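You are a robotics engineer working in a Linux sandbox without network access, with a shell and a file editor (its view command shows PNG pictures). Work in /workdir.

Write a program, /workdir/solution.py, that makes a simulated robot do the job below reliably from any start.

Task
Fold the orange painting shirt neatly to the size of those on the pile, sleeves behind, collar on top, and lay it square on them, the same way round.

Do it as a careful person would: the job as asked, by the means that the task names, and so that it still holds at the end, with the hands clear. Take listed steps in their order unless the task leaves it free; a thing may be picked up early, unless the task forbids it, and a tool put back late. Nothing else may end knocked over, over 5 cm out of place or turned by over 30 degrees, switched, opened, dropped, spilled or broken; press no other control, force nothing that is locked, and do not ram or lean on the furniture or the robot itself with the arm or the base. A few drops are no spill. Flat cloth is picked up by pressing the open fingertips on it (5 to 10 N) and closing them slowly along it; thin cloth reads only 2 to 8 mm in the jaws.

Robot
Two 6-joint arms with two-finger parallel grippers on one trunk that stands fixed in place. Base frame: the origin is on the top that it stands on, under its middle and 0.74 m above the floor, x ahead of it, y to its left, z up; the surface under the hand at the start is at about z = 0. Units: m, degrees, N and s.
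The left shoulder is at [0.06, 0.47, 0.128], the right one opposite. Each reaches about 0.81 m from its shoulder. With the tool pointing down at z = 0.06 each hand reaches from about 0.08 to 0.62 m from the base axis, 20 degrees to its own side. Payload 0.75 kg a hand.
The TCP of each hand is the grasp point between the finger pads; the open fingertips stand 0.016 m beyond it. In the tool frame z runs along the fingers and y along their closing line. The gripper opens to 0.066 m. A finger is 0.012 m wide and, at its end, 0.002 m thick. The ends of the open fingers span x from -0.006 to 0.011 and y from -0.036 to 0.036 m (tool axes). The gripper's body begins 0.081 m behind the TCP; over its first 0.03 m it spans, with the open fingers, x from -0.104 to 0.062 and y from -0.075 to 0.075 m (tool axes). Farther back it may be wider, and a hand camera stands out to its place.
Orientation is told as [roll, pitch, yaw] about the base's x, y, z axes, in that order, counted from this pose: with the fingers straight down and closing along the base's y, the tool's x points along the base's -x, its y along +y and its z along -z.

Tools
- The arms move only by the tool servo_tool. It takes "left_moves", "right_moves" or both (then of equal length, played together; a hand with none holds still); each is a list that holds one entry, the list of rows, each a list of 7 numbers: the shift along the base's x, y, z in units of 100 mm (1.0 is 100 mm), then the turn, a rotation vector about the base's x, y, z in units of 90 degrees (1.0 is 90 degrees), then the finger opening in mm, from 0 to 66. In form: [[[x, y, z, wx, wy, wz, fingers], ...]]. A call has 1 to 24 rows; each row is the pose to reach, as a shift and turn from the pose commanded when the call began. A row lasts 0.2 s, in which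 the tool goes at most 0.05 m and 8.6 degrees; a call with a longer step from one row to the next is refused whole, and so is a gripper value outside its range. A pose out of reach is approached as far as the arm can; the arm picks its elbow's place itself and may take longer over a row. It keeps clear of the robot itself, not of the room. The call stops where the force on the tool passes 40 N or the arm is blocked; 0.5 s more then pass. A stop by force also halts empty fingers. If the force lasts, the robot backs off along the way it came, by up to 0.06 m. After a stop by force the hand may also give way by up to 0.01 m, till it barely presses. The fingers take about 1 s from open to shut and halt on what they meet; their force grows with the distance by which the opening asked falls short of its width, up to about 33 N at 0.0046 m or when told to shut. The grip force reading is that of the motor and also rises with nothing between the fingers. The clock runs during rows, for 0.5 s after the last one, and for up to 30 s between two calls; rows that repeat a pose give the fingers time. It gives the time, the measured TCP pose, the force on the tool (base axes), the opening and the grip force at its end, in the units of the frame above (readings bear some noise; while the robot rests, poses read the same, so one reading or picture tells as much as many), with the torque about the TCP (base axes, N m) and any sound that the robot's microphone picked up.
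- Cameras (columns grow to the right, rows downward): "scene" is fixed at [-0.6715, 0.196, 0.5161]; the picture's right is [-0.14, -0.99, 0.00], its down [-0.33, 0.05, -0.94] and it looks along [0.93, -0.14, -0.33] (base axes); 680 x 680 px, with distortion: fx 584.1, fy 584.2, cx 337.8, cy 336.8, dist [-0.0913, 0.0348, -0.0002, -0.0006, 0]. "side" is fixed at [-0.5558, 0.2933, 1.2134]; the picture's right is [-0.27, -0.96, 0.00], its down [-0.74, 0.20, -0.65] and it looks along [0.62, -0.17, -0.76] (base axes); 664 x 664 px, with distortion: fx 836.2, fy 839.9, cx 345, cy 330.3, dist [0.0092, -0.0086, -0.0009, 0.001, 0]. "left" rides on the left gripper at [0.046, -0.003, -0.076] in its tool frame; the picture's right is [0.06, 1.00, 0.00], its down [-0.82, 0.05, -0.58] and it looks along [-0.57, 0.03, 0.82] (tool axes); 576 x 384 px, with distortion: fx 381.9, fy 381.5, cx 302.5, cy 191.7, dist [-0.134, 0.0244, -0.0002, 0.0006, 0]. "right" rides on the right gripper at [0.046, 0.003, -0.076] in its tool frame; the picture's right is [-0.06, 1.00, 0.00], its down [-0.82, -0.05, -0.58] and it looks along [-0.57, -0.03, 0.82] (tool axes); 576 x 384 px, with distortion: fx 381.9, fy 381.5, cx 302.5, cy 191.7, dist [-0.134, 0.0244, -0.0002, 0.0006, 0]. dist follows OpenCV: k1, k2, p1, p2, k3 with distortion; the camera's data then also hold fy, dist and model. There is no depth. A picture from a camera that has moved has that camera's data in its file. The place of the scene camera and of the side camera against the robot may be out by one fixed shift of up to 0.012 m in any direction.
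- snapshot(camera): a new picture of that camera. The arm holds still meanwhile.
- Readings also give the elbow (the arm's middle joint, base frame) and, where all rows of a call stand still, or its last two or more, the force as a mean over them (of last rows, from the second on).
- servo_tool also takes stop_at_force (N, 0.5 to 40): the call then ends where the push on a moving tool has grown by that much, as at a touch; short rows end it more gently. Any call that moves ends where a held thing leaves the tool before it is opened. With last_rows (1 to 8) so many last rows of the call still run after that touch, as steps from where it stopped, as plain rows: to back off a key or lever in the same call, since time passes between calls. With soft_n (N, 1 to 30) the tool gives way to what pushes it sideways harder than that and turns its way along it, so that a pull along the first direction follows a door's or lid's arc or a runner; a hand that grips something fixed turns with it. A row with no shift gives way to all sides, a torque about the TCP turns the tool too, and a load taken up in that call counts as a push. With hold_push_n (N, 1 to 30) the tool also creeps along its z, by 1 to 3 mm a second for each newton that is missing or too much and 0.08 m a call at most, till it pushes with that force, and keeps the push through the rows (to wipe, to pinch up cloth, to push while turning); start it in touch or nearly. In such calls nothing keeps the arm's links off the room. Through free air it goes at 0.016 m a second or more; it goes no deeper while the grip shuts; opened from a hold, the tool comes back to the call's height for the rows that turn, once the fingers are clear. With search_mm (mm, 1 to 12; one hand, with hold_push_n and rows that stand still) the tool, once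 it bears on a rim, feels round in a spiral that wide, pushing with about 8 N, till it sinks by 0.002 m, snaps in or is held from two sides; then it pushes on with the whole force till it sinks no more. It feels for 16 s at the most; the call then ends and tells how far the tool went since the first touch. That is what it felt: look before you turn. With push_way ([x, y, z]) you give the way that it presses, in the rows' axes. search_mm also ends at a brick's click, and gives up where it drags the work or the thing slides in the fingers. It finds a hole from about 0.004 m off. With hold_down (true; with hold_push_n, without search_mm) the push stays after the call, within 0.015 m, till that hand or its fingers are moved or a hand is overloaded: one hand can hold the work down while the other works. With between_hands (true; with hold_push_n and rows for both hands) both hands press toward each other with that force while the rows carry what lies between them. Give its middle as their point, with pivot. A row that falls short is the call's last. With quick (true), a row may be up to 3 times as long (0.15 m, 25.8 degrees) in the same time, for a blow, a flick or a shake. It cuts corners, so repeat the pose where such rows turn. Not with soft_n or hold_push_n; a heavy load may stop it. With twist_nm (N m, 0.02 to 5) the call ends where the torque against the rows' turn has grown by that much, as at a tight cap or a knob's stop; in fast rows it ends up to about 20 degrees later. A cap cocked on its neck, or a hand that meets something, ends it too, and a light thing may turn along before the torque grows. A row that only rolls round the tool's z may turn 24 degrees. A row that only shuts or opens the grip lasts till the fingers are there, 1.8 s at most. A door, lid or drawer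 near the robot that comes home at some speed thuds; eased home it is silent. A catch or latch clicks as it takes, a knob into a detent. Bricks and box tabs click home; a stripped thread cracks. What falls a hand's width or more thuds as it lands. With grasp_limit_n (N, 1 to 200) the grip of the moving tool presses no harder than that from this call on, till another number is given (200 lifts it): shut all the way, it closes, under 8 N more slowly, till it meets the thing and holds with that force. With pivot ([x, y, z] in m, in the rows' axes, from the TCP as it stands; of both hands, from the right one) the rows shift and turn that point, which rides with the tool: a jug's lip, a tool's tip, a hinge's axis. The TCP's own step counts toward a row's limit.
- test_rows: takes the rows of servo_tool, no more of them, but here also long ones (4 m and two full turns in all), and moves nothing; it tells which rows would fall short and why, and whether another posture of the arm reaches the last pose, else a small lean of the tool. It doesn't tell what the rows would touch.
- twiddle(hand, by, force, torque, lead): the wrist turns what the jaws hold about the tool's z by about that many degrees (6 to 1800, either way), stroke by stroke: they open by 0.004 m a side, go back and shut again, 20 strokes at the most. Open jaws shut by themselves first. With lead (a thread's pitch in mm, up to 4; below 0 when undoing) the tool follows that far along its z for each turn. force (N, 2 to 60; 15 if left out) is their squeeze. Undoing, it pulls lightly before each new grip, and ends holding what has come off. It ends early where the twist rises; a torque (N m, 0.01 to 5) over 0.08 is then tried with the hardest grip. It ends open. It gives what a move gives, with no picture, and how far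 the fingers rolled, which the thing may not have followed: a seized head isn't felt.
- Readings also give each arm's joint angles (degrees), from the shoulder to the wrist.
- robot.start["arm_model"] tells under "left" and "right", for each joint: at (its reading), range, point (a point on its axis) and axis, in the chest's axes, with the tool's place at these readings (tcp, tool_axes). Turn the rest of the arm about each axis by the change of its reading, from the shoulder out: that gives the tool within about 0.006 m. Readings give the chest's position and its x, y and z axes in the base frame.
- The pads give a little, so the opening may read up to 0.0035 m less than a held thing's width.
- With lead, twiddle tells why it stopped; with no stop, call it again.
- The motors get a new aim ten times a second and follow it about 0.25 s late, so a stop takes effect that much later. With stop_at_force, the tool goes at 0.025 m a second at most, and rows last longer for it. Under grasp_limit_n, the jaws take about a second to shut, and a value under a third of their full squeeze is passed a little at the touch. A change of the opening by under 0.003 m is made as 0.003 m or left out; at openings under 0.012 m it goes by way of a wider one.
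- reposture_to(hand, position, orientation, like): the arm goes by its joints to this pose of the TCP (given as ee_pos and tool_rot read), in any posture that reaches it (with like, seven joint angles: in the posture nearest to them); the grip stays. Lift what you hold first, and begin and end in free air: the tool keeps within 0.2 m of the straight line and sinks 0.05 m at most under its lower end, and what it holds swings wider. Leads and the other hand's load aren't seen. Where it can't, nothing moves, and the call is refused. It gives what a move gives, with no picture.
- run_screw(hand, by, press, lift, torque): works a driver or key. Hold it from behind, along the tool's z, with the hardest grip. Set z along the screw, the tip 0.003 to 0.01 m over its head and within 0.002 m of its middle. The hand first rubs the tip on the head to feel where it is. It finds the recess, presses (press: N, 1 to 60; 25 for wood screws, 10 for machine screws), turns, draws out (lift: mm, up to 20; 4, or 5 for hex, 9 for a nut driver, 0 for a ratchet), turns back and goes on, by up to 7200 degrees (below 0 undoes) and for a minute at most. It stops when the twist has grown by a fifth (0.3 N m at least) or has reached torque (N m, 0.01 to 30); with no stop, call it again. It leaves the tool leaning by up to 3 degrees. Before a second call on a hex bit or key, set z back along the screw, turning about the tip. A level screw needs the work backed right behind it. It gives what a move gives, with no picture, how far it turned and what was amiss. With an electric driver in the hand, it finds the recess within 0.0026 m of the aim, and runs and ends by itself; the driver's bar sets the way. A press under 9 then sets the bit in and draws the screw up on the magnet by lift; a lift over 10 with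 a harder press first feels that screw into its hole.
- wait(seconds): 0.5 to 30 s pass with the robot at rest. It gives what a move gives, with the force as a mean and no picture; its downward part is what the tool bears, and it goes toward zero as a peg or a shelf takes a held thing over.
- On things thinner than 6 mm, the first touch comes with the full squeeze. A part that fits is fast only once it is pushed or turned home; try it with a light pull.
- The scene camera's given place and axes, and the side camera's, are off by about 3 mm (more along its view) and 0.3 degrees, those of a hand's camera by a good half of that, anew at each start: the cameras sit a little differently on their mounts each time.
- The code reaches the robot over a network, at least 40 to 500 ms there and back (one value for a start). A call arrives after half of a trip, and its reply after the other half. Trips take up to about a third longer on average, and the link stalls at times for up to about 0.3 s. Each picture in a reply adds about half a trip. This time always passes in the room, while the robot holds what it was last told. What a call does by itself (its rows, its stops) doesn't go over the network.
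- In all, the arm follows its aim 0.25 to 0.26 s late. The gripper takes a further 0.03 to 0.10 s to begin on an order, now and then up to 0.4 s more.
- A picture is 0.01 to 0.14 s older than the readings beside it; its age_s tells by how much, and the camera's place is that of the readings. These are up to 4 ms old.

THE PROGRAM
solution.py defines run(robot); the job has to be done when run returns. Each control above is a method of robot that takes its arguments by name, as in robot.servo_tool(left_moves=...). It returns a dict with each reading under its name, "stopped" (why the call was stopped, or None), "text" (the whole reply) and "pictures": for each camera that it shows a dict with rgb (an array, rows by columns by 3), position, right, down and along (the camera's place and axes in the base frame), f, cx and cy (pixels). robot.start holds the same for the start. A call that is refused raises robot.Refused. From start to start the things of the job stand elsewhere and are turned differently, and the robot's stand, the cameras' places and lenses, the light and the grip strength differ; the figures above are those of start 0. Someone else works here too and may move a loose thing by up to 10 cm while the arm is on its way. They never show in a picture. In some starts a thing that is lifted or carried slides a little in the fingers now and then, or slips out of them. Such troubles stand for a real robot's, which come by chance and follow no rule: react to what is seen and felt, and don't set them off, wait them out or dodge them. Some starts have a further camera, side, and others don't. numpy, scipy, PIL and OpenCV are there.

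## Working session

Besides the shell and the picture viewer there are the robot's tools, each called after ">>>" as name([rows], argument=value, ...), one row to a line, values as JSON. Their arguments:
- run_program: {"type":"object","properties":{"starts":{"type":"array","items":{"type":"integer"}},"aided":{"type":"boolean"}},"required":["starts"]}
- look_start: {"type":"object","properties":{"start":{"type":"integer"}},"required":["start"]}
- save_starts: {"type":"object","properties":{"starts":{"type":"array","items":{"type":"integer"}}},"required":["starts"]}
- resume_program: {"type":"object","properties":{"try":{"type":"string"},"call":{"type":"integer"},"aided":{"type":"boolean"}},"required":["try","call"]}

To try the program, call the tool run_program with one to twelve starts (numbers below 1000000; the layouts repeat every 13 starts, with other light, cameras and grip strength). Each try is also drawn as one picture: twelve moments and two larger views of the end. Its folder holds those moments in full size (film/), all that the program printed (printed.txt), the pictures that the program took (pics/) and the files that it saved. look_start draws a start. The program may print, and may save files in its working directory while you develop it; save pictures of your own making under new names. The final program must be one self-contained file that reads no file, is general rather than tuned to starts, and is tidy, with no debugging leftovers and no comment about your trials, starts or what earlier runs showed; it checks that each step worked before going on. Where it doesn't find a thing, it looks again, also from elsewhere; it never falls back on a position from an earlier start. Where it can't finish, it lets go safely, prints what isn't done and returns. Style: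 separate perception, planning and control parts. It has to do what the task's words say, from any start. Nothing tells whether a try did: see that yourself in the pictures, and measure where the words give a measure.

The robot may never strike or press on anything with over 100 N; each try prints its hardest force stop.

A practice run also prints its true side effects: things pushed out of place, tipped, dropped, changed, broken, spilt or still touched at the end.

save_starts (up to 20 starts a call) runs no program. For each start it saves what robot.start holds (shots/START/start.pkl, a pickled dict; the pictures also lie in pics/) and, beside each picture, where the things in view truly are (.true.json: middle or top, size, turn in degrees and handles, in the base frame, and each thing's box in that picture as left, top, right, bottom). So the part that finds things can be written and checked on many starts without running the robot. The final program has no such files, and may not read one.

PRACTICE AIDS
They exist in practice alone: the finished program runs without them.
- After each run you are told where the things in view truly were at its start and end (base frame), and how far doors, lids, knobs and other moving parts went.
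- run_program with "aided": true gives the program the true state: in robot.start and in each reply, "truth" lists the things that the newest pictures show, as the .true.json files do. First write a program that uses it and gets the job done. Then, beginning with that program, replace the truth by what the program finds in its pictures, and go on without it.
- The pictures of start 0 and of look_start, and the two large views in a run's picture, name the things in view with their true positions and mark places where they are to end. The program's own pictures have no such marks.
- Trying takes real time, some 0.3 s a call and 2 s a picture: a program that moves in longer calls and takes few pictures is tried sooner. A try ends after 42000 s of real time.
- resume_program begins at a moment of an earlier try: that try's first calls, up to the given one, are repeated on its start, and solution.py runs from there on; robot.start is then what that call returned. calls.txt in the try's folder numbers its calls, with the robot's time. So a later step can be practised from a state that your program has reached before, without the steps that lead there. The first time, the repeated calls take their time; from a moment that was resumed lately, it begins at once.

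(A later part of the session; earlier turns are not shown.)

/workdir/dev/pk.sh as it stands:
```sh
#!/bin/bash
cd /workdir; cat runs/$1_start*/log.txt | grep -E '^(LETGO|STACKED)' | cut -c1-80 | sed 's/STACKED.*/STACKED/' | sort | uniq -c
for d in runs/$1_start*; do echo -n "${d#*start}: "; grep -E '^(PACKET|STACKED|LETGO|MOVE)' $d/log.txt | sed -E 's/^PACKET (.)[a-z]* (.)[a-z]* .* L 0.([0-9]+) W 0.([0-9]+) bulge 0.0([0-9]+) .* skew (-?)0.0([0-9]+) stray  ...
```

```bash
cd /workdir; ls; ls runs | tail -20; wc -l src/*.py; dev/pk.sh 028 2>&1 | cut -c1-260
```

```text
__pycache__
dev
pics
runs
shots
solution.py
src
src_023
src_027
start0
v
027_start108
027_start200
027_start201
027_start206
027_start207
027_start210
027_start98
027_start99
028_start202
028_start203
028_start204
028_start205
028_start208
028_start209
028_start211
028_start212
028_start213
028_start214
028_start219
028_start220
   205 src/00_geometry.py
   189 src/10_seeing.py
   125 src/12_bench.py
   386 src/14_shirt.py
   260 src/20_reach.py
   331 src/25_moves.py
   189 src/27_folds.py
   214 src/30_control.py
   299 src/40_job.py
  2198 total
      1 LETGO <run_path>.Trouble: a move was cut short (it fell short)
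      4 LETGO <run_path>.Trouble: again
      5 LETGO <run_path>.Trouble: the shirt does not lie square on the pile
      8 LETGO <run_path>.Trouble: the shirt is not folded like the others
      1 LETGO <run_path>.Trouble: the sides are not folded to the pile's width
      7 STACKED
202: ddsPPFFth[TT L231 W192 b04 s08 y05]cOK|XddsdPPFFth[TT L227 W197 b02 s15 y04]cx(the pile)|Xd
203: ddsPPPFFth[TF L222 W185 b02 s-10 y07]r[TT L231 W197 b04 s09 y07]cx(the pile)|XddssdsPFFth[TT L228 W182 b03 s09 y10]cOK|
204: ddsdsdsPPPFFth[TT L231 W185 b02 s01 y09]cOK|XddsdsPPPds
205: ddsPFFthh[TF L228 W189 b11 s38 y08]r[TT L226 W195 b01 s-11 y15]cOK|XddsPdsPPFFthh[TT L230 W201 b03 s12 y13]cOK|
208: ddsPPFFthh[FT L232 W198 b03 s07 y22]x(e others)|dddsdsPFFth[TT L231 W213 b05 s01 y03]cx(the pile)|Xdd
209: ddssPPPdsPFFth[TT L226 W203 b02 s22 y16]ccOK|XddsPPFFth[TT L228 W196 b04 s-11 y10]ccx(the pile)|
211: ddsPPPFFth[TF L216 W191 b01 s21 y06]x(e others)|ddddsPPFFth[TT L224 W184 b03 s-09 y10]cOK|
212: ddsPPPdsPPPFFth[FT L225 W192 b04 s11 y24]x(e others)|ddsdsdsdsPFFtthh[TF L243 W193 b03 s-04 y14]
213: ddsx(l short))|sPPPPPdsPPFFth[FF L219 W200 b10 s38 y06]x(e others)|ddsPPPFFth[FT L228 W193 b16 s20 y03]x(e others)|d
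214: ddsPPPPPFFth[FT L229 W190 b05 s12 y22]x(e others)|ddsPPPPFFthh[TF L252 W183 b09 s15 y09]r[TF L234 W194 b07 s-18 y08]r[TF L241 W195 b05 s-12 y11]x(e others)|dds
219: ddsPPPPdsPPFFth[TF L244 W194 b08 s17 y02]r[TT L229 W190 b02 s-06 y13]cx(the pile)|XddddsP
220: ddsPPPPPPFFth[FT L223 W183 b02 s22 y14]x(e others)|ddsPdsPPPFFx('s width)|d
```

```bash
cd /workdir; grep -E '^(IRON |PRESS|REJ|STACKED|dev tr)' runs/028_start*/log.txt | sed 's#runs/028_##; s#/log.txt##' | cut -c1-230 | head -80
```

```text
start202:IRON 0 pile ([0.192, -0.234], -80.0) #162 z 46 rip 1.03 kept 0.89 over 15 ext [   3  208 -105   90  -71   94  215   26] flower [ 61. -10.] 6.7
start202:PRESS 1.89 l lean 36 z 16 off 3 F [0.3, -7.8, 5.4] r lean 9 z 12 off 4 F [0.1, 4.8, 4.3] 
start202:IRON 60s28 pile ([0.192, -0.234], -80.0) #170 z 31 rip 0.73 kept 1.08 over 11 ext [  2 211 -98 102 -70  93 216  27] flower [61. -1.] 4.4
start202:PRESS 1.26 l lean 36 z 15 off 4 F [2.4, -9.5, 4.7] r lean 36 z 10 off 3 F [1.6, 3.7, 3.4] 
start202:IRON 140s28 pile ([0.192, -0.234], -80.0) #178 z 32 rip 0.52 kept 1.27 over 16 ext [  2 206 -97 102 -74 105 217  29] flower [61.  3.] 5.7
start202:STACKED 10 {'name': 'orange painting shirt', 'centre': [0.169, -0.235, 0.053], 'corners': [[0.066, -0.156, 0.055], [0.096, -0.353, 0.058], [0.303, -0.293, 0.047], [0.256, -0.119, 0.053]], 'top_z': 0.074, 'own_corners': [[
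start202:IRON 0 pile ([0.192, -0.233], -80.0) #343 z 39 rip 0.8 kept 0.99 over 8 ext [  3 208 -95 103 -76  97 216  22] flower [61.  5.] 6.2
start202:PRESS 1.71 l lean 36 z 14 off 6 F [1.9, -9.2, 5.4] r lean 11 z 13 off 3 F [-0.2, 4.5, 4.4] 
start202:IRON 60s12 pile ([0.191, -0.231], -81.0) #351 z 32 rip 0.61 kept 1.04 over 18 ext [  1 208 -88 113 -76  96 216  22] flower [60. 10.] 2.3
start202:PRESS 1.27 l lean 36 z 14 off 5 F [1.6, -10.9, 4.7] r lean 36 z 12 off 4 F [1.0, 4.7, 3.2] 
start202:IRON 140s12 pile ([0.191, -0.231], -81.0) #359 z 31 rip 0.6 kept 1.01 over 19 ext [  1 210 -88 113 -76  98 218  22] flower [60. 11.] 2.6
start202:REJECTED the shirt does not lie square on the pile
start203:IRON 0 pile ([0.283, -0.279], -80.0) #190 z 48 rip 0.72 kept 1.23 over 24 ext [  5 199 -59 123 -94 104 214  21] flower [70. 16.] 0.9
start203:PRESS 1.31 l lean 46 z 19 off 2 F [2.5, -10.5, 5.2] r lean 31 z 14 off 4 F [-1.1, 3.0, 4.2] 
start203:IRON 60s12 pile ([0.283, -0.279], -80.0) #198 z 45 rip 0.58 kept 1.18 over 23 ext [  6 201 -53 123 -95 103 215  21] flower [69. 22.] -2.0
start203:PRESS 1.33 l lean 51 z 14 off 4 F [3.7, -9.1, 5.3] r lean 31 z 14 off 3 F [-1.2, 3.4, 4.2] 
start203:IRON 140s12 pile ([0.283, -0.279], -80.0) #206 z 45 rip 0.59 kept 1.2 over 25 ext [  8 201 -62 123 -91 108 214  24] flower [69. 26.] -0.4
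start203:REJECTED the shirt does not lie square on the pile
start203:IRON 0 pile ([0.283, -0.279], -80.0) #365 z 44 rip 0.87 kept 1.29 over 10 ext [  3 203 -82 101 -77 103 211  19] flower [65. 12.] 0.8
start203:PRESS 1.31 l lean 45 z 14 off 6 F [2.1, -10.2, 5.1] r lean 31 z 15 off 7 F [-1.2, 6.7, 6.2] 
start203:IRON 60s28 pile ([0.283, -0.279], -80.0) #373 z 35 rip 0.69 kept 1.32 over 9 ext [ -3 205 -82 102 -80 100 209  16] flower [64. 14.] -0.9
start203:PRESS 1.33 l lean 47 z 14 off 6 F [3.2, -9.4, 5.2] r lean 31 z 15 off 9 F [-1.3, 3.8, 5.0] 
start203:IRON 140s28 pile ([0.283, -0.279], -80.0) #381 z 35 rip 0.54 kept 1.42 over 13 ext [ -2 204 -81 102 -82 104 212  20] flower [64. 17.] 0.7
start203:STACKED 25 {'name': 'orange painting shirt', 'centre': [0.269, -0.274, 0.052], 'corners': [[0.158, -0.198, 0.047], [0.191, -0.379, 0.06], [0.393, -0.336, 0.045], [0.359, -0.153, 0.045]], 'top_z': 0.077, 'own_corners': [[0
start204:IRON 0 pile ([0.279, -0.297], -108.0) #223 z 42 rip 1.72 kept 1.05 over 9 ext [ 15 218 -85 105 -74 102 228  15] flower [73. -0.] 3.1
start204:PRESS 1.46 l lean 55 z 13 off 11 F [2.2, -9.9, 5.7] r lean 24 z 14 off 6 F [2.5, 4.7, 4.0] 
start204:IRON 60s28 pile ([0.279, -0.297], -108.0) #231 z 37 rip 0.94 kept 1.14 over 10 ext [ 12 219 -84 106 -73 103 226  17] flower [73.  2.] 2.8
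start204:PRESS 3.23 l lean 69 z 14 off 10 F [3.5, -8.2, 4.6] r lean 9 z 14 off 6 F [4.1, 4.7, 3.0] 
start204:IRON 140s28 pile ([0.279, -0.297], -108.0) #239 z 30 rip 0.64 kept 1.24 over 12 ext [ 12 224 -84 106 -65 106 227  20] flower [74.  1.] 3.0
start204:STACKED 15 {'name': 'orange painting shirt', 'centre': [0.272, -0.286, 0.053], 'corners': [[0.149, -0.344, 0.049], [0.367, -0.394, 0.05], [0.403, -0.226, 0.041], [0.211, -0.165, 0.044]], 'top_z': 0.072, 'own_corners': [[0
start205:IRON 0 pile ([0.213, -0.251], -62.0) #197 z 44 rip 0.78 kept 0.94 over 8 ext [  7 206 -87  99 -92  97 211   5] flower [71. -8.] 1.7
start205:PRESS 1.4 l lean 46 z 11 off 4 F [1.1, -10.9, 5.0] r lean 26 z 13 off 5 F [-0.2, 2.0, 3.4] 
start205:IRON 60s12 pile ([0.212, -0.25], -63.0) #205 z 36 rip 0.68 kept 0.83 over 13 ext [  6 209 -89 106 -92  96 211   5] flower [72. -1.] -1.7
start205:PRESS 1.27 l lean 36 z 11 off 7 F [2.4, -10.8, 5.2] r lean 36 z 14 off 5 F [-2.0, 2.2, 4.0] 
start205:IRON 140s12 pile ([0.212, -0.25], -63.0) #213 z 35 rip 0.51 kept 1.15 over 17 ext [  7 211 -86 107 -93  98 217   5] flower [73.  2.] -1.1
start205:STACKED 11 {'name': 'orange painting shirt', 'centre': [0.199, -0.249, 0.054], 'corners': [[0.07, -0.209, 0.063], [0.163, -0.379, 0.059], [0.34, -0.289, 0.053], [0.259, -0.115, 0.045]], 'top_z': 0.077, 'own_corners': [[0.
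start205:IRON 0 pile ([0.213, -0.248], -65.0) #414 z 43 rip 0.91 kept 0.65 over 11 ext [  9 205 -94 102 -79 102 198  25] flower [78.  5.] -0.8
start205:PRESS 1.45 l lean 41 z 11 off 11 F [1.0, -8.9, 5.6] r lean 27 z 12 off 5 F [-2.7, 4.3, 3.9] 
start205:IRON 60s28 pile ([0.213, -0.248], -65.0) #422 z 36 rip 0.72 kept 0.86 over 11 ext [  3 207 -87 106 -79 100 199  23] flower [76. 14.] -3.4
start205:PRESS 1.27 l lean 36 z 11 off 5 F [1.5, -10.5, 4.2] r lean 36 z 11 off 7 F [-4.0, 4.6, 5.6] 
start205:IRON 140s28 pile ([0.213, -0.248], -65.0) #430 z 31 rip 0.63 kept 0.98 over 14 ext [  5 211 -87 107 -76 100 207  27] flower [77. 17.] -2.0
start205:STACKED 15 {'name': 'orange painting shirt', 'centre': [0.198, -0.25, 0.052], 'corners': [[0.074, -0.2, 0.052], [0.149, -0.379, 0.055], [0.328, -0.28, 0.05], [0.264, -0.115, 0.04]], 'top_z': 0.073, 'own_corners': [[0.24, 
start208:IRON 0 pile ([0.233, -0.187], -104.0) #310 z 38 rip 0.68 kept 1.17 over 23 ext [   8  214 -109  100  -90   95  227   14] flower [66. -9.] 6.8
start208:PRESS 1.36 l lean 36 z 15 off 14 F [2.0, -9.3, 5.8] r lean 39 z 16 off 5 F [0.7, 6.1, 4.0] 
start208:IRON 60s28 pile ([0.233, -0.187], -104.0) #318 z 33 rip 0.83 kept 1.14 over 23 ext [   6  214 -105  104  -88   94  226   16] flower [64. -4.] 4.8
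start208:PRESS 1.32 l lean 36 z 14 off 15 F [2.8, -8.8, 5.5] r lean 39 z 16 off 7 F [2.8, 6.8, 4.9] 
start208:IRON 140s28 pile ([0.233, -0.187], -104.0) #326 z 30 rip 0.57 kept 1.21 over 23 ext [   4  213 -105  104  -89   96  222   16] flower [62. -4.] 5.0
start208:REJECTED the shirt does not lie square on the pile
start209:IRON 0 pile ([0.136, -0.265], -100.0) #234 z 39 rip 1.27 kept 0.68 over 11 ext [  8 214 -92  99 -75  93 210  11] flower [67.  5.] 2.3
start209:PRESS 8.7 l lean 36 z 10 off 6 F [0.3, -8.5, 5.2] r lean 16 z 19 off 4 F [0.0, 4.7, 3.8] 
start209:IRON 60s12 pile ([0.136, -0.265], -100.0) #242 z 34 rip 1.04 kept 0.91 over 15 ext [  6 214 -91  99 -71  98 211  14] flower [67. 11.] 4.6
start209:PRESS 2.64 l lean 41 z 9 off 7 F [1.7, -10.6, 5.2] r lean 31 z 11 off 3 F [0.6, 5.4, 4.3] 
start209:IRON 140s12 pile ([0.136, -0.265], -100.0) #250 z 28 rip 0.63 kept 0.93 over 16 ext [  5 215 -91  99 -71 102 216  15] flower [69. 11.] 6.4
start209:STACKED 16 {'name': 'orange painting shirt', 'centre': [0.12, -0.259, 0.053], 'corners': [[0.008, -0.335, 0.053], [0.228, -0.35, 0.056], [0.239, -0.177, 0.052], [0.04, -0.148, 0.052]], 'top_z': 0.07, 'own_corners': [[0.19
start209:IRON 0 pile ([0.136, -0.265], -100.0) #412 z 46 rip 1.62 kept 0.52 over 15 ext [ 14 213 -79 106 -71  95 206  19] flower [65.  9.] -4.9
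start209:PRESS 10.16 l lean 36 z 9 off 10 F [0.5, -7.0, 6.1] r lean 17 z 17 off 2 F [-0.3, 3.1, -0.8] 
start209:IRON 60s28 pile ([0.135, -0.259], -101.0) #420 z 41 rip 0.99 kept 0.63 over 24 ext [ 12 207 -64 113 -69 106 207  22] flower [62. 27.] -3.5
start209:PRESS 2.92 l lean 36 z 10 off 8 F [1.3, -9.7, 3.3] r lean 9 z 14 off 1 F [1.0, 2.7, 3.4] 
start209:IRON 140s28 pile ([0.135, -0.259], -101.0) #428 z 32 rip 0.97 kept 0.92 over 28 ext [ 14 210 -64 117 -63 112 217  28] flower [63. 29.] -0.7
start209:REJECTED the shirt does not lie square on the pile
start211:IRON 0 pile ([0.289, -0.297], -63.0) #318 z 40 rip 0.87 kept 0.9 over 9 ext [ 16 220 -90  88 -78  95 223   9] flower [74.  1.] 8.2
start211:PRESS 1.5 l lean 64 z 15 off 6 F [1.7, -9.3, 4.9] r lean 26 z 12 off 10 F [-5.2, 3.6, 5.7] 
start211:IRON 60s28 pile ([0.289, -0.297], -64.0) #326 z 35 rip 0.8 kept 0.87 over 9 ext [ 17 222 -91  92 -76  96 223  11] flower [76.  6.] 2.5
start211:PRESS 1.36 l lean 54 z 15 off 5 F [3.0, -9.2, 4.4] r lean 26 z 12 off 10 F [-4.9, 3.0, 5.3] 
start211:IRON 140s28 pile ([0.289, -0.297], -64.0) #334 z 31 rip 0.72 kept 0.96 over 11 ext [ 17 224 -90  93 -74  98 226  14] flower [75. 11.] 3.7
start211:STACKED 22 {'name': 'orange painting shirt', 'centre': [0.287, -0.292, 0.053], 'corners': [[0.158, -0.262, 0.052], [0.256, -0.417, 0.049], [0.427, -0.311, 0.05], [0.345, -0.16, 0.036]], 'top_z': 0.073, 'own_corners': [[0.
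start219:IRON 0 pile ([0.153, 0.206], 78.0) #252 z 41 rip 0.72 kept 0.97 over 11 ext [ 10 213 -83 103 -91  93 221 -12] flower [74.  6.] -0.4
start219:PRESS 1.27 r lean 36 z 18 off 5 F [1.7, 7.5, 5.8] l lean 36 z 12 off 7 F [2.2, -5.5, 3.7] 
start219:IRON 60s28 pile ([0.153, 0.206], 78.0) #260 z 36 rip 0.68 kept 0.87 over 16 ext [  8 213 -84 102 -84  96 220  -8] flower [72.  8.] 1.4
start219:PRESS 1.53 r lean 38 z 19 off 6 F [0.7, 8.6, 5.3] l lean 36 z 13 off 3 F [1.0, -5.3, 3.6] 
start219:IRON 140s28 pile ([0.153, 0.206], 78.0) #268 z 34 rip 0.5 kept 0.99 over 22 ext [  7 216 -83 103 -74 108 222   3] flower [72. 10.] 3.6
start219:REJECTED the shirt does not lie square on the pile
```

```bash
cd /workdir; cat src/40_job.py
```

```text
# ======================================================================================
# The job: look, act and check, step by step
# ======================================================================================

MOST_ATTEMPTS, MOST_MOVES = 30, 100
# A shirt on the pile is not taken off again unless so many moves are left.
MOVES_TO_REDO = 25


class Job:
    def __init__(self, robot):
        self.arms = Arms(robot)
        self.bench = None
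        self.cameras = {hand: self.arms.view(hand) for hand in HANDS}
        self.lookouts = {hand: Lookouts(view, self.arms.room) for hand, view in self.cameras.items()}
        self.sight = self.expected = None
        self.moves = self.misses = 0
        self.stacked = False

    def ease(self):
        """By how much (m) the checks' own margins are given up as the work drags on."""
        return 0.004 * np.clip((self.moves - 16) / 44, 0, 1)

    def bite(self):
        """How far inside its edge the cloth is pinched: farther after a miss."""
        return BITE + 0.005 * min(self.misses, 2)

    def view_of(self, points, used, hands=HANDS):
        """A picture of as many of the points as one camera can see, from another posture than those used."""
        points = points.reshape(-1, 3)
        points = points[::len(points) // 300 + 1]
        offers = {hand: self.lookouts[hand].best(points, self.arms.posture[hand], used.get(hand, [])) for hand in hands}
        hand = max(offers, key=lambda hand: offers[hand][0])
        used.setdefault(hand, []).append(offers[hand][1])
        with contextlib.suppress(Trouble):
            self.arms.take_up({hand: offers[hand][1]})
        return self.arms.view(hand)

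    def search_pile(self):
        """Look over the table for the pile, with further looks at any chest that shows only in part."""
        used, spots = {}, ([0.22, 0.25], [0.22, 0.25], [0.1, 0.2], [0.35, 0.3], [0.3, 0.1], [0.35, 0.45])
        for spot, hand in itertools.product(spots, HANDS):
            area = np.multiply(spot, [1, SIDE[hand]]) + lattice([-0.2, -0.17], [0.2, 0.17], 0.03)
            for _ in range(3):
                view = self.view_of(at_height(area, 0), used, [hand])
                pile, chest = find_pile([view], USUAL_PILE_HEIGHT), find_chest(view, USUAL_PILE_HEIGHT)
                if pile:
                    return pile
                if chest is None:
                    break
                area = chest.to_table(lattice([-0.09, -0.14], [0.23, 0.14], 0.02))
        raise Trouble("the pile of folded shirts was not found")

    def calibrate(self):
        """Find the errors of the arms' readings on the pile's print; gives the views taken and the print's place."""
        for seed in range(4):
            flower = at_height(self.search_pile().frame.origin, USUAL_PILE_HEIGHT)
            postures = [calibration_postures(self.cameras[hand], flower, self.arms.room, seed) for hand in HANDS]
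            views = []
            for pair in zip(*postures):
                self.arms.take_up(dict(zip(HANDS, pair)))
                views += [self.arms.view(hand) for hand in HANDS]
            errors, flower, agreeing = fit_joint_errors(views, flower)
            if all(sum(view.hand == hand for view in agreeing) >= 6 - (seed > 0) for hand in HANDS):
                self.arms.set_errors(errors)
                return agreeing, flower
        raise Trouble("the views of the pile do not agree")

    def settle_in(self):
        """Get to know the arms, the pile and the table."""
        views, flower = self.calibrate()
        for x, hand in itertools.product((-0.1, 0.5), HANDS):
            area = np.array([x, 0.2 * SIDE[hand]]) + lattice([-0.18, -0.08], [0.18, 0.08], 0.02)
            views.append(self.view_of(at_height(area, 0), {}, [hand]))
        self.bench = Bench(find_pile(views, flower[2], flower[:2]) or self.search_pile(), find_table_ends(views))
        self.arms.room = Room(*self.bench.walls, self.bench.pile)
        self.expected = box([0.05, 0], [0.35, 0.35 * self.bench.side])

    def chest_on(self, corners, height, near):
        """The chest of the folded shirt that lies about there, or None; and the view that shows it."""
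        used, depth = {}, depth_inside(polygon_mask(corners))
        for margin in (0.025, 0.08, 0.14):
            view = self.view_of(at_height(MAP_XY[depth > -margin], height), used, [self.bench.stacker])
            chest = find_chest(view, height, near)
            if chest:
                break
        return chest, view

    def check_pile(self):
        """Look whether the pile has moved. False if its top is not to be seen."""
        pile = self.bench.pile
        chest, _ = self.chest_on(pile.corners(), pile.height, pile.frame.origin)
        pile.frame = chest or pile.frame
        return chest is not None

    def survey(self, height):
        """Take pictures until the whole silhouette of the shirt is known, or the whole table is seen."""
        self.sight, used = Sight(self.bench, height), {}
        wanted = (depth_inside(polygon_mask(hull(self.expected))) > -0.02) & self.sight.ground
        for _ in range(7):
            self.sight.add(self.view_of(at_height(MAP_XY[wanted if wanted.any() else self.sight.ground], height), used))
            wanted = self.sight.gaps()
            if wanted.sum() < 25:
                break
        if self.sight.cloth is not None:
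            self.expected = self.sight.outline
        return self.sight

    def look(self, height=0.008):
        if self.survey(height).share() < 0.1:
            raise Trouble("the shirt is not where it was left")
        return self.sight

    def take_hold(self, move):
        """Pinch the cloth where a move begins. False if that failed, which leaves the cloth as it lay."""
        try:
            self.arms.approach(move)
        except Trouble:
            self.let_go()
            return False
        self.arms.pinch(move, 9 if self.misses else 7)
        if all(self.arms.holds(hand, move.thickness * 0.88 ** self.misses) for hand in move.hands):
            return True
        self.arms.back_out(move)
        return False

    def act(self, move):
        """Carry out a move; False if the hands got no hold."""
        if move is None:
            raise Trouble("the shirt is out of reach")
        self.moves += 1
        if not self.take_hold(move):
            self.misses += 1
            return False
        if move.hem:
            self.arms.follow(move, np.r_[move.pinch + 1:move.pause + 1], 0)
            hem = find_hem([self.arms.view(hand) for hand in HANDS], self.bench.pile, move.hem)
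            if hem:
                first_possible(move.aim_at, [[hem]], 1)
        try:
            self.arms.finish(move)
        except Trouble:
            if any(self.arms.opening[hand] == 0 for hand in move.hands):
                raise
            self.let_go()
        self.expected, self.misses, self.arms.room.caution = move.outcome, 0, 0.0
        return True

    def insist(self, plan):
        """Carry out what plan makes of the newest sight of the shirt, looking again after a missed pinch."""
        for _ in range(3):
            if self.act(plan(self.sight, self.bite())):
                return
            self.look(self.sight.height)
        raise Trouble("the fingers got no hold on the cloth")

    def set_down(self, hand):
        """Lift what one hand holds high, lest it slide off the table, and lower it on the table's free half."""
        def by_way_of(height, share):
            if self.arms.holds(hand):
                self.arms.lead(hand, [at_height(spot * [1, share], height), at_height(spot, 0.05)])

        spot = np.array([0.22, self.bench.side * (0.26 if hand == self.bench.folder else 0.14)])
        with contextlib.suppress(Trouble):
            self.arms.go({OTHER[hand]: PARKED})
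        first_possible(by_way_of, itertools.product((0.52, 0.42, 0.3), (0.3, 0.7)), 6)

    def let_go(self):
        """Put down what the hands still hold, and lift them clear."""
        arms, bench = self.arms, self.bench
        holding = [hand for hand in HANDS if arms.holds(hand)]
        for hand in sorted(HANDS, key=lambda hand: (hand in holding, bool(bench) and hand == bench.folder)):
            if hand in holding and arms.opening[OTHER[hand]] > 0 and arms.tip(hand)[2] > 0.05:
                self.set_down(hand)
            try:
                arms.open([hand], max(arms.opening[hand], 30))
                if arms.tip(hand)[2] < 0.12:
                    arms.lead(hand, [at_height(arms.tip(hand), 0.13)])
            except Trouble:
                arms.drop(hand)

    def spread(self):
        """Work the shirt open until it lies flat on its front; gives how it lies."""
        unfolding = Unfolding(self.bench, self.arms.room, self.moves)
        while self.moves < MOST_MOVES:
            covered = self.stacked or not self.check_pile()
            sight, self.stacked = self.survey(0.004), False
            if covered and sight.share() < 0.1:
                self.stacked = not self.act(plan_clearing(self.bench, self.arms.room)) and self.misses < 3
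                continue
            if sight.cloth is None:
                raise Trouble("the shirt was not found")
            lie = fit_flat(sight)
            if is_flat(sight, lie, self.ease()) and not sight.shows_print():
                return lie
            stage, move = unfolding.choose(sight, self.bite(), lie, self.misses // 2)
            if self.act(move):
                unfolding.note(stage, move)
        raise Trouble("the shirt would not lie flat")

    def fold_sides(self, lie):
        """Fold both sides with their sleeves onto the back; gives the heading of the strip that this makes."""
        bench = self.bench
        for sign in np.sign(lie.frame.ahead[1]) * np.array([-1, 1]):
            fold = side_fold(lie, sign, bench.pile.width)
            self.insist(lambda sight, bite: plan_side_fold(bench, self.arms.room, sight, bite, lie, sign, fold))
            lie = Lie(lie.frame, lie.folds + [fold], lie.strain).refined(self.look()).refined(self.sight)
            if not is_flat(self.sight, lie, 0.007 + self.ease()):
                raise Trouble("a side did not stay folded in")
        strip = Oblong(self.sight, lie.frame.angle)
        if abs(strip.width - bench.pile.width + 0.005) > 0.019 + self.ease() or strip.bulge > 0.02:
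            raise Trouble("the sides are not folded to the pile's width")
        return strip.frame.angle

    def fold_in_half(self, angle):
        """Fold the collar end of the strip over its hem; gives the lane that the collar had in the strip."""
        bench, room = self.bench, self.arms.room
        self.check_pile()
        self.insist(lambda sight, bite: plan_towing(bench, room, Oblong(sight, angle), bite))
        strip = Oblong(self.look(), angle)
        if abs(strip.width - bench.pile.width) > 0.03 or abs(wrap(strip.frame.angle - angle)) > 0.25:
            raise Trouble("the sides came open")
        self.insist(lambda sight, bite: plan_half_fold(bench, room, Oblong(sight, angle), bite))
        return strip.collar_lane

    def square_up(self, strip_lane):
        """Inspect the folded shirt on the table and set its upper half right if need be; gives the packet."""
        pile = self.bench.pile
        for attempt in range(3):
            self.check_pile()
            rim = hull(self.look(PACKET_HEIGHT / 2).outline)
            chest, view = self.chest_on(rim, PACKET_HEIGHT, rim[np.argmax(pile.distance(rim))])
            packet = chest and Packet(self.sight, chest, view, strip_lane)
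            if not (packet and packet.is_sound(pile, self.ease())):
                break
            last = attempt == 2 or not can_refold(packet)
            if packet.is_square(pile, self.ease() + 0.003 * last):
                return packet
            if last:
                break
            self.act(plan_refolding(self.bench, self.arms.room, packet, self.bite()))
        raise Trouble("the shirt is not folded like the others")

    def carry(self, packet):
        """Lay the folded shirt on the pile, looking for it again after a missed pinch."""
        for _ in range(3):
            move = plan_carrying(self.bench, self.arms.room, packet, self.bite())
            self.stacked = move is not None
            if self.act(move):
                return
            self.stacked = False
            chest, _ = self.chest_on(packet.frame.to_table(packet.corners()), PACKET_HEIGHT, packet.chest.origin)
            if chest is None:
                break
            packet.follow(chest)
        raise Trouble("the fingers got no hold on the folded shirt")

    def smooth(self):
        """Stroke the waves out of the shirt on the pile, as far as the hands can."""
        for station in SMOOTHING_STATIONS:
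            try:
                self.arms.smooth(plan_smoothing(self.bench, self.arms.room, station))
            except Trouble:
                self.let_go()

    def stack(self, strip_lane):
        """Lay the folded shirt on the pile and see that it lies neat and square on it."""
        pile, packet = self.bench.pile, self.square_up(strip_lane)
        self.carry(packet)
        self.smooth()
        chest, view = self.chest_on(pile.corners(), pile.height + PACKET_HEIGHT, pile.frame.origin)
        if chest is None or packet.collar_kept(view, chest, pile.height) < 0.85 - 60 * self.ease():
            raise Trouble("its chest and collar do not show on the pile")
        if ripple(view, chest, pile.height + PACKET_HEIGHT) > 1.2 + 100 * self.ease():
            raise Trouble("its chest is not smooth")
        packet.follow(chest)
        target, middle = place_on_pile(pile, packet), [packet.length / 2, 0]
        shift = np.abs(target.to_local(packet.frame.to_table(middle)) - middle).max()
        askew = 0.13 * abs(wrap(packet.frame.angle - target.angle))
        if max(overhang(view, pile), shift, askew) > 0.017 + self.ease():
            raise Trouble("the shirt does not lie square on the pile")


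def run(robot):
    job = Job(robot)
    for _ in range(MOST_ATTEMPTS):
        try:
            if job.bench is None:
                job.settle_in()
            job.stack(job.fold_in_half(job.fold_sides(job.spread())))
            fault = None
        except (Trouble, ValueError, IndexError) as trouble:
            fault = trouble
            job.let_go()
        if fault is None or job.moves >= MOST_MOVES - MOVES_TO_REDO * job.stacked:
            break
    with contextlib.suppress(Trouble):
        job.arms.take_up({})
    print(f"Not done: the shirt is not folded and on the pile, as {fault}." if fault else "The shirt lies on the pile.")
```

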